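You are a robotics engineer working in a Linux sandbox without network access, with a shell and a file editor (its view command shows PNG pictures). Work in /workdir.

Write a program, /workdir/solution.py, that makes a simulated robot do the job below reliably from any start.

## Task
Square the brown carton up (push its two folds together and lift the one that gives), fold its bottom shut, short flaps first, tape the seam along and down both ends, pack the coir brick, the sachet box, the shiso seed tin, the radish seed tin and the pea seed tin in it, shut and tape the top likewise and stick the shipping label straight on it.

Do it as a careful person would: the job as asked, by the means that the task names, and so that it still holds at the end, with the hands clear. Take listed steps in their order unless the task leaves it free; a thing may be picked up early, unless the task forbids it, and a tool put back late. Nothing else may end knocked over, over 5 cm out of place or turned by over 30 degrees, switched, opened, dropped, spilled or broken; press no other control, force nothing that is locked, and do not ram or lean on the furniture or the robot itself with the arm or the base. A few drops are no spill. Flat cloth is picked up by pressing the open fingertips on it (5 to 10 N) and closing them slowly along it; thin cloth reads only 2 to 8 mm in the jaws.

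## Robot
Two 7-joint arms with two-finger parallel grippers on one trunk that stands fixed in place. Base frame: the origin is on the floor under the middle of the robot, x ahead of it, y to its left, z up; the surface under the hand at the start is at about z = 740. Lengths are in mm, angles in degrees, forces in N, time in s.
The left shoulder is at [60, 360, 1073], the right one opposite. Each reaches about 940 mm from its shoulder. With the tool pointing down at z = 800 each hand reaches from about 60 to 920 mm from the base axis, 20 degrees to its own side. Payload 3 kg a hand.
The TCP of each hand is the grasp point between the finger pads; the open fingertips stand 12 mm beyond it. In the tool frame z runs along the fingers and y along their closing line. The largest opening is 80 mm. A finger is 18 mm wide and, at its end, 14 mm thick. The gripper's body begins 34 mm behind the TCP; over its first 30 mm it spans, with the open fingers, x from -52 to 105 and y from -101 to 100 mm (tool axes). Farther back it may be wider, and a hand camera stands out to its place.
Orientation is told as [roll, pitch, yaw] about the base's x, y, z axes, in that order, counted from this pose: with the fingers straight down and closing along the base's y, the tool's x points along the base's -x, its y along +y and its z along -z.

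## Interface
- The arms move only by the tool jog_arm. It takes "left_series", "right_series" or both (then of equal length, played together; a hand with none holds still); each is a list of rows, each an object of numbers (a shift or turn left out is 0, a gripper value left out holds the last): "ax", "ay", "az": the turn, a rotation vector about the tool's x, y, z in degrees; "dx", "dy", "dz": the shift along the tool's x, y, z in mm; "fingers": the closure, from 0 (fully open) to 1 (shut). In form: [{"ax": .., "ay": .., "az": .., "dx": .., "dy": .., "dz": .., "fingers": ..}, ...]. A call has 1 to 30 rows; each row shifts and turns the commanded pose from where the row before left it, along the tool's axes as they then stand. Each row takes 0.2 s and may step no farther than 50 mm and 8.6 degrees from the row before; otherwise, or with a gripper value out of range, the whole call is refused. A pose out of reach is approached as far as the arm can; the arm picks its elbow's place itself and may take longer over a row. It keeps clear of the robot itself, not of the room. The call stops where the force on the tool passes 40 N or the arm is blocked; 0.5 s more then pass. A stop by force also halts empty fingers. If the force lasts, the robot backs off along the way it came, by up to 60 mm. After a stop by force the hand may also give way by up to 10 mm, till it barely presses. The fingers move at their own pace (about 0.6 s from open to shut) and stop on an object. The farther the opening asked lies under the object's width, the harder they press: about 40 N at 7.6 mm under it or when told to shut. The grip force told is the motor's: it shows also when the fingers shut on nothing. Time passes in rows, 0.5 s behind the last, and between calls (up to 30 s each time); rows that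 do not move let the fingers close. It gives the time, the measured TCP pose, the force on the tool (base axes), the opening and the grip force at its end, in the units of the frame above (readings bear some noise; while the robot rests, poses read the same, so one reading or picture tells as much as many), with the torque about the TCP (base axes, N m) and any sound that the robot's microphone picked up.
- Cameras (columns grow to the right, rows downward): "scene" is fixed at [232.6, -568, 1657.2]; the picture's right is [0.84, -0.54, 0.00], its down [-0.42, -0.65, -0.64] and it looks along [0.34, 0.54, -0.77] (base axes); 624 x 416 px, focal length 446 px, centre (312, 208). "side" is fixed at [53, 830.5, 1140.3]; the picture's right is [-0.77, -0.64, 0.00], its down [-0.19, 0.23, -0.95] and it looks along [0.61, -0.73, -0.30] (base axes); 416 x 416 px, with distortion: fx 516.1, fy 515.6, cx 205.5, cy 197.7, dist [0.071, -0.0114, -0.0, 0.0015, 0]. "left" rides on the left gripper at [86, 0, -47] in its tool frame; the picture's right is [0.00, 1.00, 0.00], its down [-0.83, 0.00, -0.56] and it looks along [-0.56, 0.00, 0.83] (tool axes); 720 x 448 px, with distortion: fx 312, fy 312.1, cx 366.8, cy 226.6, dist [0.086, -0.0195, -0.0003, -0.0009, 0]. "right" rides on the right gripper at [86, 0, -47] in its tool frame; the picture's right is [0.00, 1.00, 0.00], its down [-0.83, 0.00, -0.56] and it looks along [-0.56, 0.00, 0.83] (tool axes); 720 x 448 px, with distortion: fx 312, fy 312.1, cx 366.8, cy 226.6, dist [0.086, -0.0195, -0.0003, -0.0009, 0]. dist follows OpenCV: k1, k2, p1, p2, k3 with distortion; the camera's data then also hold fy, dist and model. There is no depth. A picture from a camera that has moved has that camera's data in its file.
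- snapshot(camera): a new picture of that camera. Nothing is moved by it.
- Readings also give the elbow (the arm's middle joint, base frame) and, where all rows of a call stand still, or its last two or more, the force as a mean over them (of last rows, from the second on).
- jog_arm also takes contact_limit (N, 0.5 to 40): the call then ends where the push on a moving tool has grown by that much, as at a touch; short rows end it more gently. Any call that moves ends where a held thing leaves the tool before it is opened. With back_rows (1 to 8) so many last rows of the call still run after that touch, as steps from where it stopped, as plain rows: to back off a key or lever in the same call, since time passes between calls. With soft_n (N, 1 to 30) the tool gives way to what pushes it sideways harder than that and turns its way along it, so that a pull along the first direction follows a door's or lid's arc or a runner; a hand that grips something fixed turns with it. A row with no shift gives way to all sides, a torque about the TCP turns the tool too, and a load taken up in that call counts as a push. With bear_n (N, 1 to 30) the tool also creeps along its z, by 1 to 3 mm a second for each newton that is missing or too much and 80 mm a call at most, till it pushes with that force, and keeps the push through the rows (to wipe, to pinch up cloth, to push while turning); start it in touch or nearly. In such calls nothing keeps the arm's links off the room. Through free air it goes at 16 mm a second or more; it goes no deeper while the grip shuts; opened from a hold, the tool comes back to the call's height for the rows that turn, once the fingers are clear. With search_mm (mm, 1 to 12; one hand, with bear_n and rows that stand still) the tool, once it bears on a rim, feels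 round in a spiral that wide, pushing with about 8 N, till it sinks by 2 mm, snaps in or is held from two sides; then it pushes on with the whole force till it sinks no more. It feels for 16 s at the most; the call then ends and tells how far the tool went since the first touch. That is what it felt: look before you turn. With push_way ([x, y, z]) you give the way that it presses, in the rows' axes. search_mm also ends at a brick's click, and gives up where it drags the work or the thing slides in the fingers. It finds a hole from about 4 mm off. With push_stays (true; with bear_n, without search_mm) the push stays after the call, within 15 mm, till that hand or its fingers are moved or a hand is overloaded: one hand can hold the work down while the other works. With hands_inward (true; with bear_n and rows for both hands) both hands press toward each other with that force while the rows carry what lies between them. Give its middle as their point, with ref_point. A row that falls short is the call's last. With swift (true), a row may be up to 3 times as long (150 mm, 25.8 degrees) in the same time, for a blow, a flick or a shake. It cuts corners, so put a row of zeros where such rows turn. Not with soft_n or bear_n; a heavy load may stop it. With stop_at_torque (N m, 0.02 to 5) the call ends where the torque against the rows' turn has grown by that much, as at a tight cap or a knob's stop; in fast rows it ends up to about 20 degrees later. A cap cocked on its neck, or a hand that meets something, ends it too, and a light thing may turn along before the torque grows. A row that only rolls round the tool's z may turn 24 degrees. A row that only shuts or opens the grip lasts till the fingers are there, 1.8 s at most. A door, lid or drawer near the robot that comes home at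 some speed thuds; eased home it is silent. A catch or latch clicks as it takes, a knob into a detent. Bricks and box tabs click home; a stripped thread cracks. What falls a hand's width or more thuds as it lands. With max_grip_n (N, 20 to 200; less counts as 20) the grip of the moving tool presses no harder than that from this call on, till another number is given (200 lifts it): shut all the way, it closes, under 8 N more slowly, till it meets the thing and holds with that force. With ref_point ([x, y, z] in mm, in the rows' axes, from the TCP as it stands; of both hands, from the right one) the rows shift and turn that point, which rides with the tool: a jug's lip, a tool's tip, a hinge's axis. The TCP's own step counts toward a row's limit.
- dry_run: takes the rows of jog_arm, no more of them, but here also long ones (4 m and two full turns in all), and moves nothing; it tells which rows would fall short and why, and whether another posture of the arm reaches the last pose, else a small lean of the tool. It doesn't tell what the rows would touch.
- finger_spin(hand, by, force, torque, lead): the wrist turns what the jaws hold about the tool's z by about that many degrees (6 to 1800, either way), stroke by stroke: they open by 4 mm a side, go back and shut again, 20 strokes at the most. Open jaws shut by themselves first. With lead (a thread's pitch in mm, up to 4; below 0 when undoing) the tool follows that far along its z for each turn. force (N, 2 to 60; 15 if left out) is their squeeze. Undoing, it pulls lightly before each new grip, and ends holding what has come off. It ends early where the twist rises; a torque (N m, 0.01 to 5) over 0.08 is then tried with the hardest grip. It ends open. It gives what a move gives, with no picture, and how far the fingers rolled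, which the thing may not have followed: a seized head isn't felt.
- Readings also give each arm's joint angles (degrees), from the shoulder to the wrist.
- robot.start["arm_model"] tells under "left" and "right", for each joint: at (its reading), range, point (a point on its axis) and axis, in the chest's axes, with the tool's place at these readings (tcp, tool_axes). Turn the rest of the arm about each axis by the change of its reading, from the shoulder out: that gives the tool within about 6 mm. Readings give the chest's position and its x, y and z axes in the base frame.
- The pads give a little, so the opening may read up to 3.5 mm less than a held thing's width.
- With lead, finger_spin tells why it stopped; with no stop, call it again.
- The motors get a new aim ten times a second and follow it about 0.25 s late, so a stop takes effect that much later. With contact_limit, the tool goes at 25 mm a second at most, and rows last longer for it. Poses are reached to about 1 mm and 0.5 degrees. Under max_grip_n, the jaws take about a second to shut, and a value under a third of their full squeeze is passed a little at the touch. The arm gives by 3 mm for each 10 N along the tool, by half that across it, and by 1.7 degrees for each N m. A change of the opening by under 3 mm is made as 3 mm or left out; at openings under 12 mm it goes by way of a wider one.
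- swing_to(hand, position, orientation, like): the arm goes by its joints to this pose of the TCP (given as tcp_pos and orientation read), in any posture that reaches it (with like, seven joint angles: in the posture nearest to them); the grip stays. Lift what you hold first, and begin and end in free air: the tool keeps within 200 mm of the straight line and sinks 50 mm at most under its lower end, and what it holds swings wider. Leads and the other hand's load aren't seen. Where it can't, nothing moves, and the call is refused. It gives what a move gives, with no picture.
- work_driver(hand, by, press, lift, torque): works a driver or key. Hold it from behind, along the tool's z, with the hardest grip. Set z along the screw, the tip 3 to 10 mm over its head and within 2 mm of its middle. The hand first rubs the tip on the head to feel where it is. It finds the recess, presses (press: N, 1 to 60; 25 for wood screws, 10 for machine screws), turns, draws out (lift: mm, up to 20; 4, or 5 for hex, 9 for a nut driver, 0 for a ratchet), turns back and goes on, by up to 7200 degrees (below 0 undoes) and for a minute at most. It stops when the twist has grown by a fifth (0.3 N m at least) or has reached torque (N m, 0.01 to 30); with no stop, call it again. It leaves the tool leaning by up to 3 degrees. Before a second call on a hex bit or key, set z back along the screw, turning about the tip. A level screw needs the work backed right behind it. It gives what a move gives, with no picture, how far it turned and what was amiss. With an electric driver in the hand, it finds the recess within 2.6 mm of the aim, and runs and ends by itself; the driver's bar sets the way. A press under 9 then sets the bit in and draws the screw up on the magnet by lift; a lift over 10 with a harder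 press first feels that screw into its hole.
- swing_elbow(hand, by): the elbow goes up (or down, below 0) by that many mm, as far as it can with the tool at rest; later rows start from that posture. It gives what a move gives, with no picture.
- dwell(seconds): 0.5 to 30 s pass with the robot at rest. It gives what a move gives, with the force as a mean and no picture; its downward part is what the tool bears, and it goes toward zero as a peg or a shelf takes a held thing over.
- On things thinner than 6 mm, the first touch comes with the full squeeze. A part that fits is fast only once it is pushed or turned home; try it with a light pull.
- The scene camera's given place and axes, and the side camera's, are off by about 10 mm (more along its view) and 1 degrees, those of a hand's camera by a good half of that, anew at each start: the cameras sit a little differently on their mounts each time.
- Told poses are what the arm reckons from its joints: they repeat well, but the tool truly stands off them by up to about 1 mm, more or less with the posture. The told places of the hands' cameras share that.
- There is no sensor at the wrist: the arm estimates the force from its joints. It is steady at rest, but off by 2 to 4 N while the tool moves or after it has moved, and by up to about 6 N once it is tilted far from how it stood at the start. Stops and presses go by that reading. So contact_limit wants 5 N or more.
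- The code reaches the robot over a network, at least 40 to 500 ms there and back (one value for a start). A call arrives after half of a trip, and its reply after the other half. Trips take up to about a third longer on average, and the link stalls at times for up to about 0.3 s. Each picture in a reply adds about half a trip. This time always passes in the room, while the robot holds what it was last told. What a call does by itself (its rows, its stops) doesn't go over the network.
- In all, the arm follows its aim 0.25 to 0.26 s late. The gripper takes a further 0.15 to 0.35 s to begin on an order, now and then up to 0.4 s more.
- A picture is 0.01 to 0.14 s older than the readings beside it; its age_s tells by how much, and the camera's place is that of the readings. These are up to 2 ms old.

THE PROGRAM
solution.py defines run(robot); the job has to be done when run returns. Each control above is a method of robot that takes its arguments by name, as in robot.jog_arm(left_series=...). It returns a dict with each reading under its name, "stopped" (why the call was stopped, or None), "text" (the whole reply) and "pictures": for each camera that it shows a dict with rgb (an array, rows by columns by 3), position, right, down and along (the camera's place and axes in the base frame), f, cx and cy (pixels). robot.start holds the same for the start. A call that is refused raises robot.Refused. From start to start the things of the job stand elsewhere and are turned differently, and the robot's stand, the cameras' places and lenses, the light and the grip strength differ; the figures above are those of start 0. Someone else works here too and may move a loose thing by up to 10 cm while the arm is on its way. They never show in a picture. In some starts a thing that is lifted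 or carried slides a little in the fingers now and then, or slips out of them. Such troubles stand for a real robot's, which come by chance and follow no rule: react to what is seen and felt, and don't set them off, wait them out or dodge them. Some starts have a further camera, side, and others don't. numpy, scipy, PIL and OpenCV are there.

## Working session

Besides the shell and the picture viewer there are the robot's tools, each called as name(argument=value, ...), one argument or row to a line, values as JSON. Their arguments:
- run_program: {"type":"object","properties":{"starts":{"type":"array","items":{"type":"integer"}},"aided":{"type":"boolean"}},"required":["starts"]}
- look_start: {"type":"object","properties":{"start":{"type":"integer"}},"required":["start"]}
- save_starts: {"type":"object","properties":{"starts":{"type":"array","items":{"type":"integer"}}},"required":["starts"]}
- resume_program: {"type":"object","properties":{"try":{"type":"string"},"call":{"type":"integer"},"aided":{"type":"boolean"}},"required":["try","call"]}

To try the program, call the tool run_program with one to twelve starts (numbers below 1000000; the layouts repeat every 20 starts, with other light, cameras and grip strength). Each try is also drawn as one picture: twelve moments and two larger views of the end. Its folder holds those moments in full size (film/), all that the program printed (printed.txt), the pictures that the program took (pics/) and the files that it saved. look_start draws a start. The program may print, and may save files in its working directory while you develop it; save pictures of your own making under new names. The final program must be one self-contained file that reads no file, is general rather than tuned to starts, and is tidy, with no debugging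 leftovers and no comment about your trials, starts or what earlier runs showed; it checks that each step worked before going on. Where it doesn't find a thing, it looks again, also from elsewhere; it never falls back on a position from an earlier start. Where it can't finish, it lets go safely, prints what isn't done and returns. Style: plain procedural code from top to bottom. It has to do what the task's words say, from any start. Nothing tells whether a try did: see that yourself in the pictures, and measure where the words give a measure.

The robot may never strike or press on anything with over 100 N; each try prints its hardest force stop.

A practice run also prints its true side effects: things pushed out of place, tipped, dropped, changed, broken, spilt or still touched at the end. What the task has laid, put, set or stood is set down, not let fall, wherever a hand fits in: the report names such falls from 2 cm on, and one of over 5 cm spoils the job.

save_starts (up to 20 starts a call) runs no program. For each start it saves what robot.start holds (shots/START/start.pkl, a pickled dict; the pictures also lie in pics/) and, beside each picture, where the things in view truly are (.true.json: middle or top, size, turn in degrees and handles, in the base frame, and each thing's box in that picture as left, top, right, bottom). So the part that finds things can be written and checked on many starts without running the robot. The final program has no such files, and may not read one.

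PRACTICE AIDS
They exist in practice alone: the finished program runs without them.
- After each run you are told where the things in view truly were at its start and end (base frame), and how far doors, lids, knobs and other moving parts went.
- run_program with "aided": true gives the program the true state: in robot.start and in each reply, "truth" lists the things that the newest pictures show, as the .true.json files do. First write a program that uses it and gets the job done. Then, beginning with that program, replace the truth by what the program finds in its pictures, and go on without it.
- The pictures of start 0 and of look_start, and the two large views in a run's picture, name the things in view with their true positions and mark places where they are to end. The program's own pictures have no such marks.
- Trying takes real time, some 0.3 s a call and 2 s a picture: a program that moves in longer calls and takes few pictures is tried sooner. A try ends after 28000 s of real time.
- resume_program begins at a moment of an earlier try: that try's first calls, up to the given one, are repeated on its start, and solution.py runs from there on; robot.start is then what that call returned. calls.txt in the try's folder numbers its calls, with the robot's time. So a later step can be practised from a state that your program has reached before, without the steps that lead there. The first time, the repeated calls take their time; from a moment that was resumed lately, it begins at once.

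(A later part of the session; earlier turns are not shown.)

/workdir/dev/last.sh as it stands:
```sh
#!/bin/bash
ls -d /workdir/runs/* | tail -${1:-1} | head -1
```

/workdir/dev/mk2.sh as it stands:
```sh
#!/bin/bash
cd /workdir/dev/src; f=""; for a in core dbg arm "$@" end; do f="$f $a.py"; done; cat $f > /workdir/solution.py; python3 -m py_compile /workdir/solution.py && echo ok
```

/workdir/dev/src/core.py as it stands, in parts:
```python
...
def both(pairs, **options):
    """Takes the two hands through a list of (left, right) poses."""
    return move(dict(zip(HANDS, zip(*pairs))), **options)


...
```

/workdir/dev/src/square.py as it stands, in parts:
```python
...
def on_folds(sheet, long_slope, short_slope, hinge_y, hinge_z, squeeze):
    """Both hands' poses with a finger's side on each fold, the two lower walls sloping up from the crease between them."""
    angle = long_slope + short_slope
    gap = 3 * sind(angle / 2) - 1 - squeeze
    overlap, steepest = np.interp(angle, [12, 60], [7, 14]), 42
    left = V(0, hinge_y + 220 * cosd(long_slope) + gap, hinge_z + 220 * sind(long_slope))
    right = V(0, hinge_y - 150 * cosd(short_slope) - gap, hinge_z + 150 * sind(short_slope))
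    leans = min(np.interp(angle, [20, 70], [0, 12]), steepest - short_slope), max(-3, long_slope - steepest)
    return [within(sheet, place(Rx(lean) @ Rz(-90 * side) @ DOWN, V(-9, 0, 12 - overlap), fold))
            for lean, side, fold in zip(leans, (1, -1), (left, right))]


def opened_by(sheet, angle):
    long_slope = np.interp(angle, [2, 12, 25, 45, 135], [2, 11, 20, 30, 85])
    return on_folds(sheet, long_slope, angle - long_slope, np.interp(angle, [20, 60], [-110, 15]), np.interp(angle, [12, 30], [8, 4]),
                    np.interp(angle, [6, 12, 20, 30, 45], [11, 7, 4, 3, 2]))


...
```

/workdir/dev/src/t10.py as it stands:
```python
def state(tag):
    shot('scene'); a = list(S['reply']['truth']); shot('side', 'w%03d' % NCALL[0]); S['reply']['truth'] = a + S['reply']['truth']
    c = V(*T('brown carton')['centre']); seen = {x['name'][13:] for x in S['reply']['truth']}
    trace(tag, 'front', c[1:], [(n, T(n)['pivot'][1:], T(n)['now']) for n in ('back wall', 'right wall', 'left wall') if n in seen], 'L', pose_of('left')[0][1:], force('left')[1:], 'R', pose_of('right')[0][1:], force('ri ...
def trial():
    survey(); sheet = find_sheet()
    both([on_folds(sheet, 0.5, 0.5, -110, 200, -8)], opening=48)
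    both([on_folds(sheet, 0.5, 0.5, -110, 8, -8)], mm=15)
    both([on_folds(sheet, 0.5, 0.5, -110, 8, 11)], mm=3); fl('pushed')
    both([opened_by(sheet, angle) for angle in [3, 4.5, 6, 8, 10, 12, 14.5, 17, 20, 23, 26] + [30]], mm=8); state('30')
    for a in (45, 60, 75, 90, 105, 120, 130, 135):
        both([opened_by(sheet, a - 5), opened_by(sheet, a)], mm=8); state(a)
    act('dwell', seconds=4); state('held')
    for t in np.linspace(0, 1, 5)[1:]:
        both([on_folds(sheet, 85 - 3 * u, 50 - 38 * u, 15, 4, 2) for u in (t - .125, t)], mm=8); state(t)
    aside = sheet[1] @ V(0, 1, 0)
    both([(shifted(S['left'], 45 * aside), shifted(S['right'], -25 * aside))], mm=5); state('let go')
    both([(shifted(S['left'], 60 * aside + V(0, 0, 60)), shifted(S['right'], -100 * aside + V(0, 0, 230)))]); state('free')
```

run_program(
  starts=[16],
  aided=true,
)

```text
start 16: the program ran to its end; ended at 68 s after 59 calls; force stops 0; side effects: none; picture: runs/068_start16/film.png
truly, at the start (base frame, mm): brown carton middle [560.0, 105.0, 742.0], turned -90.0 degrees; coir brick middle [514.0, 429.0, 763.0], turned 44.0 degrees; brown carton inside top [515.0, 105.0, 818.0], turned -90.0 degrees; sachet box middle [606.0, 323.0, 761.0], turned 37.0 degrees; shiso seed tin middle [691.0, 368.0, 766.0], turned 33.0 degrees; radish seed tin middle [631.0, 438.0, 766.0], turned 43.0 degrees; pea seed tin middle [571.0, 507.0, 766.0], turned 53.0 degrees; shipping label middle [622.0, -400.0, 815.0], turned -90.0 degrees; brown carton back bottom flap middle [471.0, -45.0, 751.0], turned to 0.0 degrees (shut 90.0, open 0.0); brown carton right bottom flap middle [475.0, -80.0, 744.0], turned to -0.0 degrees (shut 90.0, open 0.0); brown carton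 back wall middle [560.0, -45.0, 751.0], turned to 178.0 degrees (shut 90.0, open 0.0); brown carton right wall middle [560.0, -80.0, 744.0], turned to 2.0 degrees (shut 90.0, open 0.0); picking board middle [595.0, 406.0, 743.0], turned 41.0 degrees; brown carton back top flap middle [649.0, -45.0, 751.0], turned to 0.0 degrees (shut 90.0, open 0.0); brown carton right top flap middle [645.0, -80.0, 744.0], turned to -0.0 degrees (shut 90.0, open 0.0); brown carton front bottom flap middle [471.0, 105.0, 742.0], turned to 0.0 degrees (shut 90.0, open 0.0)
truly, at the end (base frame, mm): brown carton middle [561.0, 143.0, 849.0], turned -90.0 degrees; coir brick middle [514.0, 429.0, 763.0], turned 44.0 degrees; brown carton inside top [517.0, 69.0, 869.0], turned -90.0 degrees; sachet box middle [606.0, 323.0, 761.0], turned 37.0 degrees; shiso seed tin middle [691.0, 368.0, 766.0], turned 33.0 degrees; radish seed tin middle [631.0, 438.0, 766.0], turned 43.0 degrees; pea seed tin middle [571.0, 507.0, 766.0], turned 53.0 degrees; shipping label middle [622.0, -400.0, 815.0], turned -90.0 degrees; brown carton left wall middle [561.0, 95.0, 958.0], turned to 74.7 degrees (shut 90.0, open 0.0); brown carton left bottom flap middle [476.0, 95.0, 958.0], turned to 0.0 degrees (shut 90.0, open 0.0); brown carton left top flap middle [646.0, 96.0, 958.0], turned to 0.0 degrees (shut 90.0, open 0.0); brown carton back wall middle [562.0, -10.0, 850.0], turned to 105.3 degrees (shut 90.0, open 0.0); brown carton back bottom flap middle [473.0, -11.0, 850.0], turned to 0.0 degrees (shut 90.0, open 0.0); brown carton back top flap middle [650.0, -10.0, 850.0], turned to 0.0 degrees (shut 90.0, open 0.0); brown carton front bottom flap middle [472.0, 143.0, 849.0], turned to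 0.0 degrees (shut 90.0, open 0.0); brown carton front top flap middle [650.0, 144.0, 849.0], turned to 0.1 degrees (shut 90.0, open 0.0)
truly, parts that move: brown carton back bottom flap turns from 90 (shut) to 0 (open) degrees: 0 at the start, 0 to 0 on the way, 0 at the end; brown carton right bottom flap turns from 90 (shut) to 0 (open) degrees: -0 at the start, -0 to 0.1 on the way, 0.1 at the end; brown carton back wall turns from 90 (shut) to 0 (open) degrees: 178 at the start, 45 to 178 on the way, 105.3 at the end; brown carton right wall turns from 90 (shut) to 0 (open) degrees: 2 at the start, 2 to 135 on the way, 74.7 at the end; brown carton back top flap turns from 90 (shut) to 0 (open) degrees: 0 at the start, 0 to 0 on the way, 0 at the end; brown carton right top flap turns from 90 (shut) to 0 (open) degrees: -0 at the start, -0 to 0.1 on the way, 0.1 at the end; brown carton front bottom flap turns from 90 (shut) to 0 (open) degrees: 0 at the start, 0 to 0 on the way, 0 at the end; brown carton left wall turns from 90 (shut) to 0 (open) degrees: 2 at the start, 2 to 135 on the way, 74.7 at the end
```

```bash
cd /workdir; d=$(dev/last.sh); echo $d; cat $d/log.txt | sed "s/ wall'//g; s/\.0//g" | cut -c1-260
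```

```text
/workdir/runs/068_start16
spot [560.  -1.   0.]
pushed #11 t=13 c=[561, 105, 742] yaw -90 tilt 0 [178]  | FL[ 1.5 25.6  3.1] FR[ -0.6 -25.7   3.3]
30 front [129. 780.] [('back, [-124, 759], 153.8), ('right, [25, 743], 26.2), ('left, [82, 836], 26.2)] L [239.4 832. ] [10.8  3.5] R [-133.3  765.2] [-12.1  -0.4]
45 front [170. 792.] [('back, [-75, 776], 139.8), ('right, [71, 743], 40.2), ('left, [120, 878], 40.2)] L [274.3 856.7] [8.7 3.3] R [-84.8 782.6] [-12.2   0.8]
60 front [208. 806.] [('back, [-25, 790], 125.5), ('right, [118, 743], 54.5), ('left, [153, 920], 54.5)] L [302.4 885.5] [10.9  6.5] R [-35.1 796. ] [-18.7   3. ]
75 front [197. 820.] [('back, [-17, 806], 109.3), ('right, [119, 742], 70.7), ('left, [136, 964], 70.7)] L [279.5 912.7] [14.6 12.2] R [-28.3 810. ] [-17.5   4.9]
90 front [181. 832.] [('back, [-6, 827], 90.1), ('right, [117, 742], 89.9), ('left, [118, 1008], 89.9)] L [250.3 936.5] [12.3 16.3] R [-18.3 823. ] [-10.2   3.7]
105 front [164. 841.] [('back, [4, 842], 73), ('right, [116, 742], 107), ('left, [97, 1042], 107)] L [219.4 952.8] [ 9.5 18.8] R [ -4.3 832.1] [-2.   0.2]
120 front [146. 847.] [('back, [14, 852], 57.6), ('right, [116, 742], 122.4), ('left, [72, 1065], 122.4)] L [184.3 965. ] [ 7.9 22.3] R [  6.9 842.3] [-1.6  0.6]
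130 front [134. 850.] [('back, [23, 859], 46.9), ('right, [116, 741], 133.1), ('left, [55, 1077], 133.1)] L [160.2 969.7] [ 3.7 22.2] R [ 14.5 849. ] [-1.9  1.3]
135 front [129. 851.] [('back, [22, 858], 45), ('right, [116, 741], 135), ('left, [45, 1077], 135)] L [151.7 970.8] [12.7 24. ] R [ 13.1 848.8] [-11.7  -9.5]
held front [129. 851.] [('back, [22, 858], 45), ('right, [116, 741], 135), ('left, [45, 1077], 135)] L [151.6 970.9] [13.2 23.7] R [ 12.9 848.9] [-13.1  -9.6]
0.25 front [130. 851.] [('back, [7, 846], 52.6), ('right, [116, 742], 127.4), ('left, [32, 1064], 127.4)] L [150.5 972.5] [ 3.9 21.9] R [  0.8 834. ] [-2.2  0.9]
0.5 front [132. 851.] [('back, [-8, 828], 63.2), ('right, [115, 742], 116.8), ('left, [22, 1046], 116.8)] L [153.5 973.3] [ 2.7 21.4] R [-13.5 814.4] [-2.1  1.7]
0.75 front [133. 851.] [('back, [-21, 806], 73.6), ('right, [115, 742], 106.4), ('left, [12, 1024], 106.4)] L [155.8 973.3] [ 4.5 22.6] R [-25.6 792.7] [-2.9  3.2]
1 front [134. 851.] [('back, [-30, 783], 84.1), ('right, [114, 743], 95.9), ('left, [6, 1000], 95.9)] L [158.8 973.3] [ 5.2 23.2] R [-34.1 769.1] [-7.3  3.5]
let go front [143. 849.] [('back, [-37, 744], 105.3), ('right, [113, 743], 74.7), ('left, [20, 956], 74.7)] L [203.3 962. ] [-0.7  1.7] R [-56.1 768.5] [1.  1.2]
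free front [143. 849.] [('back, [-37, 744], 105.3), ('left, [20, 956], 74.7)] L [ 263.2 1021.5] [-0.9  0.5] R [-156.5  998.6] [ 0.3 -0.5]
```

```bash
cd /workdir/dev/src; python3 - <<'EOF'
s = open('square.py').read()
s = s.replace("    overlap, steepest = np.interp(angle, [12, 60], [7, 14]), 42\n", "    overlaps = np.interp(angle, [25, 50], [7, 17]), np.interp(angle, [45, 90], [7, 12])\n")
s = s.replace("leans = min(np.interp(angle, [20, 70], [0, 12]), steepest - short_slope), max(-3, long_slope - steepest)", "leans = min(np.interp(angle, [10, 30], [0, 28]), 40 - short_slope), max(-3, long_slope - 43)")
s = s.replace("for lean, side, fold in zip(leans, (1, -1), (left, right))", "for lean, side, overlap, fold in zip(leans, (1, -1), overlaps, (left, right))")
s = s.replace("np.interp(angle, [12, 30], [8, 4])", "np.interp(angle, [12, 25, 50], [8, 10, 5])")
open('square.py', 'w').write(s)
s = open('t10.py').read()
s = s.replace("both([opened_by(sheet, a - 5), opened_by(sheet, a)]", "both([opened_by(sheet, b) for b in range(max(last + 5, a - 10), a + 1, 5)]").replace("state(a)", "state(a); last = a").replace("state('30')", "state('30'); last = 30")
s = s.replace("15, 4, 2)", "15, 5, 2)")
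open('t10.py', 'w').write(s)
EOF
../mk2.sh square carry flaps aid t10
```

```text
ok
```

run_program(
  starts=[16],
  aided=true,
)

```text
start 16: the program ran to its end; ended at 69 s after 59 calls; force stops 0; side effects: none; picture: runs/069_start16/film.png
truly, at the start (base frame, mm): brown carton middle [560.0, 105.0, 742.0], turned -90.0 degrees; coir brick middle [514.0, 429.0, 763.0], turned 44.0 degrees; brown carton inside top [515.0, 105.0, 818.0], turned -90.0 degrees; sachet box middle [606.0, 323.0, 761.0], turned 37.0 degrees; shiso seed tin middle [691.0, 368.0, 766.0], turned 33.0 degrees; radish seed tin middle [631.0, 438.0, 766.0], turned 43.0 degrees; pea seed tin middle [571.0, 507.0, 766.0], turned 53.0 degrees; shipping label middle [622.0, -400.0, 815.0], turned -90.0 degrees; brown carton back bottom flap middle [471.0, -45.0, 751.0], turned to 0.0 degrees (shut 90.0, open 0.0); brown carton right bottom flap middle [475.0, -80.0, 744.0], turned to -0.0 degrees (shut 90.0, open 0.0); brown carton back wall middle [560.0, -45.0, 751.0], turned to 178.0 degrees (shut 90.0, open 0.0); brown carton right wall middle [560.0, -80.0, 744.0], turned to 2.0 degrees (shut 90.0, open 0.0); picking board middle [595.0, 406.0, 743.0], turned 41.0 degrees; brown carton back top flap middle [649.0, -45.0, 751.0], turned to 0.0 degrees (shut 90.0, open 0.0); brown carton right top flap middle [645.0, -80.0, 744.0], turned to -0.0 degrees (shut 90.0, open 0.0); brown carton front bottom flap middle [471.0, 105.0, 742.0], turned to 0.0 degrees (shut 90.0, open 0.0)
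truly, at the end (base frame, mm): brown carton middle [560.0, 142.0, 849.0], turned -90.0 degrees; coir brick middle [514.0, 429.0, 763.0], turned 44.0 degrees; brown carton inside top [516.0, 67.0, 869.0], turned -90.0 degrees; sachet box middle [606.0, 323.0, 761.0], turned 37.0 degrees; shiso seed tin middle [691.0, 368.0, 766.0], turned 33.0 degrees; radish seed tin middle [631.0, 438.0, 766.0], turned 43.0 degrees; pea seed tin middle [571.0, 507.0, 766.0], turned 53.0 degrees; shipping label middle [622.0, -400.0, 815.0], turned -90.0 degrees; brown carton left wall middle [560.0, 94.0, 958.0], turned to 74.6 degrees (shut 90.0, open 0.0); brown carton left bottom flap middle [475.0, 94.0, 958.0], turned to 0.0 degrees (shut 90.0, open 0.0); brown carton left top flap middle [645.0, 95.0, 958.0], turned to 0.0 degrees (shut 90.0, open 0.0); brown carton back wall middle [561.0, -12.0, 850.0], turned to 105.4 degrees (shut 90.0, open 0.0); brown carton back bottom flap middle [472.0, -12.0, 850.0], turned to 0.0 degrees (shut 90.0, open 0.0); brown carton back top flap middle [650.0, -11.0, 850.0], turned to 0.0 degrees (shut 90.0, open 0.0); brown carton front bottom flap middle [471.0, 141.0, 849.0], turned to 0.0 degrees (shut 90.0, open 0.0); brown carton front top flap middle [649.0, 142.0, 849.0], turned to 0.1 degrees (shut 90.0, open 0.0)
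truly, parts that move: brown carton back bottom flap turns from 90 (shut) to 0 (open) degrees: 0 at the start, 0 to 0 on the way, 0 at the end; brown carton right bottom flap turns from 90 (shut) to 0 (open) degrees: -0 at the start, -0 to 0.1 on the way, 0.1 at the end; brown carton back wall turns from 90 (shut) to 0 (open) degrees: 178 at the start, 45 to 178 on the way, 105.4 at the end; brown carton right wall turns from 90 (shut) to 0 (open) degrees: 2 at the start, 2 to 135 on the way, 74.6 at the end; brown carton back top flap turns from 90 (shut) to 0 (open) degrees: 0 at the start, 0 to 0 on the way, 0 at the end; brown carton right top flap turns from 90 (shut) to 0 (open) degrees: -0 at the start, -0 to -0 on the way, 0 at the end; brown carton front bottom flap turns from 90 (shut) to 0 (open) degrees: 0 at the start, 0 to 0 on the way, 0 at the end; brown carton left wall turns from 90 (shut) to 0 (open) degrees: 2 at the start, 2 to 135 on the way, 74.6 at the end
```

```bash
cd /workdir; d=$(dev/last.sh); echo $d; cat $d/log.txt | sed "s/ wall'//g; s/\.0//g" | cut -c1-260
```

```text
/workdir/runs/069_start16
spot [560.  -1.   0.]
pushed #11 t=13 c=[561, 105, 742] yaw -90 tilt 0 [178]  | FL[ 1.5 25.6  3.1] FR[ -0.6 -25.7   3.3]
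30 front [130. 783.] [('back, [-121, 766], 149.4), ('left, [83, 848], 30.6)] L [235.1 840. ] [5.2 1.8] R [-130.4  773. ] [-5.6 -1. ]
45 front [172. 791.] [('back, [-71, 783], 137.8), ('right, [73, 743], 42.2), ('left, [125, 882], 42.2)] L [273.9 856.7] [5.9 2.4] R [-81.2 789.5] [-7.2 -1.1]
60 front [208. 805.] [('back, [-23, 796], 124.1), ('right, [117, 743], 55.9), ('left, [157, 923], 55.9)] L [302.9 883.5] [8.  5.5] R [-33.4 802.3] [-12.6   2.6]
75 front [197. 819.] [('back, [-16, 811], 108), ('right, [118, 742], 72), ('left, [140, 966], 72)] L [280. 911.] [16.  12.2] R [-27.2 814.7] [-12.9   3.6]
90 front [182. 831.] [('back, [-7, 825], 91.3), ('right, [118, 742], 88.7), ('left, [118, 1006], 88.7)] L [251.5 935. ] [14.6 17.3] R [-19.3 825.4] [-13.8   6.7]
105 front [164. 840.] [('back, [4, 842], 73.3), ('right, [115, 742], 106.7), ('left, [98, 1041], 106.7)] L [220.1 951.9] [12.6 21.6] R [ -6.2 834.7] [-3.5  0.4]
120 front [145. 847.] [('back, [15, 853], 57.1), ('right, [115, 741], 122.9), ('left, [72, 1065], 122.9)] L [184.1 964.7] [ 9.  26.7] R [  5.4 845.5] [-1.3  0.8]
130 front [133. 850.] [('back, [23, 859], 46.5), ('right, [115, 741], 133.5), ('left, [54, 1077], 133.5)] L [159.3 969.5] [ 5.5 26.6] R [ 12.6 851.8] [-0.6  0. ]
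135 front [129. 851.] [('back, [22, 859], 45), ('right, [115, 741], 135), ('left, [46, 1077], 135)] L [151.9 970.4] [14.9 25.9] R [ 11.7 850.8] [-12.2 -10.1]
held front [129. 851.] [('back, [22, 859], 45), ('right, [115, 741], 135), ('left, [46, 1077], 135)] L [151.9 970.3] [14.8 25.7] R [ 11.7 850.8] [-12.1 -10.2]
0.25 front [129. 851.] [('back, [7, 847], 52.3), ('right, [115, 742], 127.7), ('left, [32, 1065], 127.7)] L [150.5 971.9] [ 3.4 25.1] R [ -1.  837.2] [-0.8 -0.2]
0.5 front [132. 851.] [('back, [-9, 828], 63.4), ('right, [114, 742], 116.6), ('left, [23, 1046], 116.6)] L [154.  972.9] [ 3.9 25.6] R [-15.5 816.6] [-1.4  1.8]
0.75 front [134. 851.] [('back, [-21, 807], 74.2), ('right, [114, 742], 105.8), ('left, [16, 1024], 105.8)] L [157.2 973.2] [ 4.6 25.6] R [-26.4 794.4] [-1.   1.9]
1 front [137. 850.] [('back, [-31, 784], 85.4), ('right, [114, 743], 94.6), ('left, [13, 1000], 94.6)] L [160.8 972.9] [ 3.4 22.6] R [-35.2 771.2] [-4.4  2.8]
let go front [142. 849.] [('back, [-39, 744], 105.4), ('right, [111, 743], 74.6), ('left, [19, 956], 74.6)] L [205.1 962.5] [-0.5  2.1] R [-58.3 770.1] [0.4 1.3]
free front [142. 849.] [('back, [-39, 744], 105.4), ('left, [19, 956], 74.6)] L [ 265.1 1022.4] [-1.   0.6] R [-159.1  999.4] [-0.7  0. ]
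```

```bash
cd /workdir/dev/src; ls -la; cat ../mk2.sh; wc -l *.py; cat core.py
```

```text
total 68
drwxr-xr-x 3 agent agent 4096 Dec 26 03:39 .
drwxr-xr-x 3 agent agent 4096 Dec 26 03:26 ..
-rw-r--r-- 1 agent agent 1292 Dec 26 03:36 aid.py
-rw-r--r-- 1 agent agent 7656 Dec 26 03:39 arm.py
-rw-r--r-- 1 agent agent 4132 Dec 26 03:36 carry.py
-rw-r--r-- 1 agent agent 5484 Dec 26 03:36 core.py
-rw-r--r-- 1 agent agent 3458 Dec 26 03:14 dbg.py
-rw-r--r-- 1 agent agent  334 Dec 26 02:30 end.py
-rw-r--r-- 1 agent agent 2724 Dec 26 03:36 flaps.py
drwxr-xr-x 2 agent agent 4096 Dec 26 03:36 old
-rw-r--r-- 1 agent agent 2372 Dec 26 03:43 square.py
-rw-r--r-- 1 agent agent 1453 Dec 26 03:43 t10.py
-rw-r--r-- 1 agent agent  184 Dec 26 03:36 t9.py
-rw-r--r-- 1 agent agent 1030 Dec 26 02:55 tape.py
#!/bin/bash
cd /workdir/dev/src; f=""; for a in core dbg arm "$@" end; do f="$f $a.py"; done; cat $f > /workdir/solution.py; python3 -m py_compile /workdir/solution.py && echo ok
   27 aid.py
  151 arm.py
   83 carry.py
  184 core.py
   56 dbg.py
   10 end.py
   51 flaps.py
   37 square.py
   18 t10.py
   10 t9.py
   23 tape.py
  650 total
"""Makes up a flat carton, tapes its bottom, packs five goods in it, tapes its top and labels it."""
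import cv2
import numpy as np
from scipy.optimize import least_squares
from scipy.spatial.transform import Rotation as Rot

TABLE = 740.0
SHELF_HEIGHT = 1378.0  # of the lamp under the shelf that overhangs the back of the table
HANDS = ('left', 'right')
SIDE = {'left': 1, 'right': -1}
DOWN = np.diag([-1.0, 1.0, -1.0])  # tool axes with the fingers straight down

S = {}  # the robot, its latest reply, the commanded poses and what has been found


class Trouble(Exception):
    """A step did not work out."""


# ---------------------------------------------------------------- geometry

def V(*a):
    return np.array(a, float)


def unit(v):
    return np.array(v, float) / np.linalg.norm(v)


def sind(a):
    return np.sin(np.radians(a))


def cosd(a):
    return np.cos(np.radians(a))


def Rx(a):
    return Rot.from_euler('x', a, degrees=True).as_matrix()


def Ry(a):
    return Rot.from_euler('y', a, degrees=True).as_matrix()


def Rz(a):
    return Rot.from_euler('z', a, degrees=True).as_matrix()


def nearest(angle, to, period):
    """The same angle, give or take whole periods, as near as can be to another."""
    return angle - period * np.round((angle - to) / period)


def frame(z, x):
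    """Axes with this z and with their x as near as can be to that one."""
    z = unit(z)
    x = unit(x - z * np.dot(x, z))
    return np.column_stack([x, np.cross(z, x), z])


def place(R, on_tool, at):
    """The pose with tool axes R that puts a point of the tool at a place."""
    return at - R @ on_tool, R


def within(base, pose):
    """A pose given in the axes of another one, told in the base frame."""
    return base[0] + base[1] @ pose[0], base[1] @ pose[1]


def flat(at, heading):
    return np.array(at, float), Rz(heading)


def shifted(pose, by):
    return pose[0] + by, pose[1]


def turn_between(a, b):
    return Rot.from_matrix(a[1].T @ b[1]).as_rotvec()


def between(a, b, t):
    return a[0] + (b[0] - a[0]) * t, a[1] @ Rot.from_rotvec(turn_between(a, b) * t).as_matrix()


def fractions(a, b, mm, deg):
    """Even steps from pose a to pose b, none longer than mm or deg."""
    n = max(np.linalg.norm(b[0] - a[0]) / mm, np.degrees(np.linalg.norm(turn_between(a, b))) / deg, 1)
    return np.arange(1, np.ceil(n) + 1) / np.ceil(n)


# ---------------------------------------------------------------- moving

def act(control, **arguments):
    S['reply'] = getattr(S['robot'], control)(**arguments)
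    S['heard'] += S['reply']['text'] + '\n'
    return S['reply']


def pose_of(hand):
    turn = Rot.from_euler('xyz', S['reply'][hand + '_orientation'], degrees=True)
    return np.array(S['reply'][hand + '_tcp_pos'], float), turn.as_matrix() @ DOWN


def force(hand):
    return np.array(S['reply'][hand + '_force'], float)


def width(hand):
    return S['reply'][hand + '_gripper_width']


def joints(hand):
    return np.array(S['reply'][hand + '_joint angles'], float)


def take_poses_as_read():
    for hand in HANDS:
        S[hand] = pose_of(hand)


def row(a, b):
    shift, turn = a[1].T @ (b[0] - a[0]), np.degrees(turn_between(a, b))
    return dict(zip(('dx', 'dy', 'dz', 'ax', 'ay', 'az'), map(float, [*shift, *turn])))


def move(ways, mm=40, deg=8, opening=None, loose=False, **options):
    """Takes each hand in ways through its list of poses, all in step. Tells whether a touch ended the move."""
    rows = {hand: [] for hand in ways}
    ways = {hand: [S[hand]] + list(way) for hand, way in ways.items()}
    for i in range(1, min(map(len, ways.values()))):
        steps = max((fractions(way[i - 1], way[i], mm, deg) for way in ways.values()), key=len)
        for hand, way in ways.items():
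            poses = [way[i - 1]] + [between(way[i - 1], way[i], t) for t in steps]
            rows[hand] += [row(a, b) for a, b in zip(poses, poses[1:])]
    if opening is not None:
        for hand in rows:
            rows[hand][0]['fingers'] = 1 - opening / 80
    count = min(map(len, rows.values()))
    batch = int(np.ceil(count / np.ceil(count / 30)))
    for i in range(0, count, batch):
        stopped = act('jog_arm', **{hand + '_series': rows[hand][i:i + batch] for hand in rows}, **options)['stopped']
        if stopped:
            for hand in ways:
                S[hand] = pose_of(hand)
            if 'contact_limit' in options:
                return True
            raise Trouble(stopped)
    for hand, way in ways.items():
        S[hand] = way[-1]
        if np.linalg.norm(pose_of(hand)[0] - way[-1][0]) > 20:
            S[hand] = pose_of(hand)
            if not loose:
                raise Trouble('the %s hand fell short of its aim' % hand)
    return False


def go(hand, *poses, **options):
    return move({hand: poses}, **options)


def both(pairs, **options):
    """Takes the two hands through a list of (left, right) poses."""
    return move(dict(zip(HANDS, zip(*pairs))), **options)


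def nudge(hand, by, **options):
    return go(hand, shifted(S[hand], by), **options)


def set_opening(hands, opening):
    act('jog_arm', **{hand + '_series': [{'fingers': 1 - opening / 80}] for hand in hands})


def settle():
    act('jog_arm', left_series=[{}] * 3, right_series=[{}] * 3)


def begin(robot):
    S.update(robot=robot, reply=robot.start, heard='', model=ARM_MODEL(robot), chest=V(*robot.start['chest position']),
             load={hand: [] for hand in HANDS})
    take_poses_as_read()
```

```bash
cd /workdir/dev/src; cat arm.py dbg.py aid.py end.py
```

```text
# ---------------------------------------------------------------- postures

def chain(hand, q):
    """TCP places, tool axes, joint points and joint axes of an arm, for many sets of joint angles at once."""
    model, chest = S['model'][hand], S['chest']
    turn, offset = np.tile(np.eye(3), (len(q), 1, 1)), np.zeros((len(q), 3))
    points, axes = [], []
    for i in range(7):
        point, axis = model['point'][i] + chest, unit(model['axis'][i])
        points.append(turn @ point + offset)
        axes.append(turn @ axis)
        turn = turn @ Rot.from_rotvec(np.radians(q[:, i:i + 1] - model['at'][i]) * axis).as_matrix()
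        offset = points[-1] - turn @ point
    return turn @ (model['tcp'] + chest) + offset, turn @ np.transpose(model['tool_axes']), np.stack(points, 1), np.stack(axes, 1)


def solve(hand, pose, q, rounds, bounded=False):
    """Moves the joint angles to a pose by least steps, as the arm does. Gives them and what each set misses by."""
    low, high = np.transpose(S['model'][hand]['range'])
    for _ in range(rounds):
        p, R, points, axes = chain(hand, q)
        miss = np.hstack([(pose[0] - p) / 300, Rot.from_matrix(pose[1] @ R.transpose(0, 2, 1)).as_rotvec()])
        J = np.concatenate([np.cross(axes, (p[:, None] - points) / 300), axes], 2)
        step = J @ np.linalg.solve(J.transpose(0, 2, 1) @ J + 1e-3 * np.eye(6), miss[..., None])
        q = q + np.degrees(np.clip(step[..., 0], -0.4, 0.4))
        if bounded:
            q = np.clip(q, low, high)
    return q, np.linalg.norm(miss, axis=1) * 300


def limbs(hand, q):
    """Centres of balls, about 60 mm in radius, that cover the arm (eight), the gripper and what it holds."""
    p, R, points, _ = chain(hand, q)
    shoulder, elbow, wrist = points[:, 1], points[:, 3], points[:, 4]
    upper = [shoulder + (elbow - shoulder) * t for t in (0.5, 1)]
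    fore = [elbow + (wrist - elbow) * t for t in (0.25, 0.5, 0.75, 1)]
    gripper = [V(0, 0, -240), V(0, 0, -150), V(0, 55, -70), V(0, -55, -70), V(60, 0, -65), V(0, 0, -35)]
    tool = [p + R @ at for at in gripper + S['load'][hand]]
    return np.stack(upper + fore + tool, 1)


def leeway(hand, q):
    """Degrees to each joint's limit, then half the mm to the mast, the other arm's column, the table and the shelf."""
    low, high = np.transpose(S['model'][hand]['range'])
    x, y, z = limbs(hand, q).transpose(2, 0, 1)
    mast = np.hypot(x + 150, y) - 110
    column = np.sqrt((x - 60) ** 2 + (y + SIDE[hand] * 360) ** 2 + np.maximum(z - 1100, 0) ** 2) - 170
    table = np.minimum(z[:, :6].min(1) - 110, z[:, 6:8].min(1) - 85) - TABLE
    shelf = np.hypot(np.maximum(S['shelf'] - x, 0), np.maximum(SHELF_HEIGHT - z, 0)) - 62
    return np.column_stack([np.minimum(q - low, high - q), np.column_stack([mast.min(1), column.min(1), table, shelf.min(1)]) / 2])


def postures(hand, poses, q=None):
    """Follows a list of poses from many postures. Gives the joint angles along the way and each posture's least leeway."""
    if q is None:
        low, high = np.transpose(S['model'][hand]['range'])
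        q = low + (high - low) * np.random.default_rng(0).uniform(0.1, 0.9, (200, 7))
        q, _ = solve(hand, poses[0], q, 30, bounded=True)
    way, least = [], np.full((len(q), 12), 999.0)
    for pose in [poses[0]] + [between(a, b, t) for a, b in zip(poses, poses[1:]) for t in fractions(a, b, 50, 10)]:
        before = q
        q, miss = solve(hand, pose, q, 4)
        way.append(q)
        least = np.minimum(least, np.column_stack([leeway(hand, q), np.where(miss < 3, 60 - abs(q - before).max(1), -99)]))
    return np.stack(way, 1), least


def room(hand, q):
    """Half the mm that each posture keeps from the carton, the leaflet, the low things and the other arm."""
    other = HANDS[hand == 'left']
    balls = limbs(hand, q)
    x, y, z = balls.transpose(2, 0, 1)
    carton = np.hypot(np.maximum(np.hypot(x - S['centre'][0], y - S['centre'][1]) - 140, 0), np.maximum(z - 995, 0))
    leaflet = np.hypot(np.maximum(S['shelf'] + 150 - x, 0), np.maximum(z - 1005, 0))
    apart = np.linalg.norm(balls[:, :, None] - limbs(other, joints(other)[None])[0], axis=3).min((1, 2))
    return np.minimum.reduce([carton.min(1) - 50, leaflet.min(1) - 50, z.min(1) - 880, apart - 130]) / 2


def swing_leeway(hand, start, ends):
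    """The least leeway on the way by the joints between one posture and each of many."""
    stages = [start + (ends - start) * t for t in np.linspace(0, 1, 17)[1:-1]]
    return np.min([np.minimum(room(hand, q), leeway(hand, q)[:, 7:].min(1)) for q in stages], 0)


def swing(hand, q):
    """Takes an arm to a posture along the straight way of its joints, in short swings. Tells whether it got there."""
    start = joints(hand)
    count = int(np.ceil(abs(q - start).max() / 45))
    for step in np.linspace(start, q, count + 1)[1:]:
        p, R = (part[0] for part in chain(hand, step[None])[:2])
        turn = Rot.from_matrix(R @ DOWN).as_euler('xyz', degrees=True)
        try:
            stopped = act('swing_to', hand=hand, position=p.tolist(), orientation=turn.tolist(), like=step.tolist())['stopped']
        except S['robot'].Refused as e:
            trace('   refused', step.round(), p.round(), str(e)[:100])
            continue
        trace('   swung', step.round(), '->', joints(hand).round(), p.round())
        S[hand] = pose_of(hand)
        if stopped:
            raise Trouble(stopped)
        if abs(joints(hand) - step).max() > 60:
            break
    return abs(joints(hand) - q).max() < 25


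def swings_to(hand, q, seed):
    """The postures to pass on the way to posture q, in one swing or two, and the least leeway on that way."""
    now = joints(hand)
    single = swing_leeway(hand, now, q[None])[0]
    if single > 12 and not seed:
        return [q], single
    low, high = np.transpose(S['model'][hand]['range'])
    detours = np.random.default_rng(seed).normal(0, 22, (400, 7))
    halts = np.clip((now + q) / 2 + detours, low + 15, high - 15)
    least = np.minimum(swing_leeway(hand, now, halts), swing_leeway(hand, q, halts))
    best = np.argmax(np.minimum(least, 15) - 0.05 * np.linalg.norm(detours, axis=1))
    return ([halts[best], q], least[best]) if seed or least[best] > single + 3 else ([q], single)


def ready(hand, poses):
    """Brings a hand through free air to the first of these poses, in a posture from which it can follow them all."""
    for attempt in range(4):
        now = joints(hand)
        direct = postures(hand, [S[hand]] + poses, now[None])[1]
        trace('ready', hand, 'direct %.0f/%s' % (direct.min(), LIMITS[direct.argmin()]))
        direct = direct.min()
        if direct > 12:
            break
        way, least = postures(hand, poses)
        trace('   best %.0f/%s' % (least.min(1).max(), LIMITS[least[least.min(1).argmax()].argmin()]))
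        first, along = way[:, 0], least.min(1)
        merit = np.minimum(along, 20) - 0.012 * abs(first - now).sum(1)
        plans = []
        for i in np.argsort(-merit):
            if along[i] > direct + 2 and len(plans) < 5 and all(abs(first[i] - plan[1][-1]).max() > 25 for plan in plans):
                halts, free = swings_to(hand, first[i], attempt)
                plans.append((min(merit[i], free + 5) - len(halts), halts, free))
        if not plans:
            break
        merit, halts, free = max(plans, key=lambda plan: plan[0])
        trace('   plan', round(merit), len(halts), round(free))
        if free > -10 and all(swing(hand, q) for q in halts):
            break
    go(hand, poses[0])


def ready_both(pairs):
    for hand, poses in zip(HANDS, zip(*pairs)):
        ready(hand, list(poses))


# ---------------------------------------------------------------- dev only
import pickle, builtins
np.set_printoptions(precision=1, suppress=True, linewidth=220)
_log = open('log.txt', 'w')
TR = {}
def ARM_MODEL(robot):
    return robot.start.get('arm_model') or pickle.load(open('/workdir/shots/0/start.pkl', 'rb'))['arm_model']
def trace(*a):
    builtins.print(*a, file=_log); _log.flush()
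_act = act
NCALL = [0]
def act(control, **arguments):
    r = _act(control, **arguments); NCALL[0] += 1
    for t in r.get('truth') or []: TR[t['name']] = t
    ex = [l[:200] for l in r['text'].split('\n') if l and not l.startswith(('left_', 'right_', 'clock', 'chest', 'left joints', 'right joints', 'heard: rip'))]
    if ex and control != 'snapshot': trace('   #%d t=%.0f' % (NCALL[0], r['clock']), ex)
    return r
def T(name): return TR.get(name) or TR.get('brown carton ' + name)
def shot(cam, name=None):
    try: r = S['robot'].snapshot(camera=cam); NCALL[0] += 1
    except S['robot'].Refused: return
    for t in r.get('truth') or []: TR[t['name']] = t
    S['reply']['truth'] = r.get('truth') or []
    p = r['pictures'][cam]; p['truth'] = r.get('truth')
    if name:
        cv2.imwrite(name + '.png', p['rgb'][:, :, ::-1]); pickle.dump(p, open(name + '.pkl', 'wb'))
    return p
def fl(tag=''):
    seen = {x['name'] for x in S['reply'].get('truth', [])}
    c = T('brown carton') or dict(centre=None, yaw=None, tilt=None)
    flaps = ' '.join('%s%s=%.0f' % (n.split()[2][:2], n.split()[3][0].upper(), t['now']) for n, t in sorted(TR.items()) if n.endswith('flap') and abs(t['now']) > 1.5 and n in seen)
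    walls = [t['now'] for n, t in TR.items() if n.endswith('wall') and n in seen]
    trace('%s #%d t=%.0f c=%s yaw %s tilt %s %s %s | FL%s FR%s' % (tag, NCALL[0], S['reply']['clock'], c['centre'], c['yaw'], c['tilt'], walls[:1], flaps, force('left'), force('right')))
def qs(tag=''):
    trace(tag, 'qL', joints('left').round(), 'qR', joints('right').round())
def parts():
    for t in S['reply'].get('truth', []):
        if 'carton' in t['name']: trace('   ', t['name'][13:], {k: v for k, v in t.items() if k in ('centre', 'top', 'yaw', 'tilt', 'now', 'pivot', 'axis', 'size')})
def names(): trace([t['name'] for t in S['reply'].get('truth', []) if 'carton' not in t['name']])
def gb(tag, box):
    p, R = pose_of('right'); G = R @ S['grip'][1].T
    roller = box[1].T @ (p + G @ (ROLLER - S['grip'][0]) - box[0])
    g = T('red tape gun'); seen = any(x['name'] == 'red tape gun' for x in S['reply'].get('truth', []))
    off = S['grip'][0] + G.T @ (np.array(g['centre']) - p) if seen else None
    c = T('brown carton'); heard = [l[7:] for l in S['heard'].split('\n') if 'heard' in l]; S['heard'] = ''
    trace(tag, '#%d roller' % NCALL[0], roller, 'F', box[1].T @ force('right'), 'Ty %.2f' % (box[1].T @ S['reply']['right_torque'])[1], 'w', width('right'), 'gun', off, 'FL', box[1].T @ force('left'), [int(x) for x in c['centre'][:2]], int(c['yaw']), heard or '')
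def cam_pose(cam_pos, target, x):
    along = unit(np.array(target, float) - cam_pos)
    down = -np.array(x, float); down = unit(down - along * down.dot(along))
    C = np.column_stack([np.cross(down, along), down, along])
    Ct = np.column_stack([[0, 1, 0], unit([-0.827, 0, -0.562]), unit([-0.562, 0, 0.827])])
    R = C @ Ct.T
    return (np.array(cam_pos, float) - R @ V(86, 0, -47), R)
LIMITS = ['q1', 'q2', 'q3', 'q4', 'q5', 'q6', 'q7', 'ms', 'co', 'tb', 'sh', 'jp']


# ---------------------------------------------------------------- truth stand-ins
def watch(tag):
    shot('scene'); a = list(S['reply']['truth']); shot('side', 'w%03d' % NCALL[0]); S['reply']['truth'] = a + S['reply']['truth']; fl(tag)
def glance():
    shot('scene')
    for c in ('left', 'right', 'side'): shot(c)
def find_sheet():
    glance(); c = T('brown carton')
    return flat(V(*c['centre'][:2], TABLE), nearest(c['yaw'] + 90, 0, 180))
def find_tube():
    glance(); c = T('brown carton'); h = nearest(c['yaw'] + 90, 0, 180)
    return V(*c['centre'][:2], 0) - Rz(h) @ V(0, 77, 0), h
def find_carton(expect=None):
    glance(); c = T('brown carton'); h = nearest(c['yaw'], S['heading'] if expect is None else expect, 180)
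    p = V(*c['centre'][:2], 0); side = np.sign((Rz(h).T @ (p - S['centre']))[1])
    S['centre'] = p - Rz(h) @ V(0, side * 77, 0)
    trace('carton', S['centre'], h)
    return S['centre'], h
def survey():
    glance()
    S['label'] = V(*T('shipping label')['centre']); S['shelf'] = S['label'][0] + 45
    gy = T('red tape gun')['centre'][1] if T('red tape gun') else -251
    S['spot'] = V(np.clip(560, S['label'][0] - 70, S['label'][0] + 15), gy + 250, 0); S['centre'] = S['spot']
    S['heading'] = 0; S['top'] = BOTTOM_UP
    trace('spot', S['spot'])


def run(robot):
    begin(robot)
    for t in robot.start.get('truth') or []: TR[t['name']] = t
    try: trial()
    except Trouble as e:
        trace('TROUBLE', e); qs(); fl()
        for h in HANDS: trace(h, pose_of(h)[0], S['reply'][h + '_orientation'])
        for c in ('left', 'right', 'scene', 'side'): shot(c, 'stop_' + c)
```

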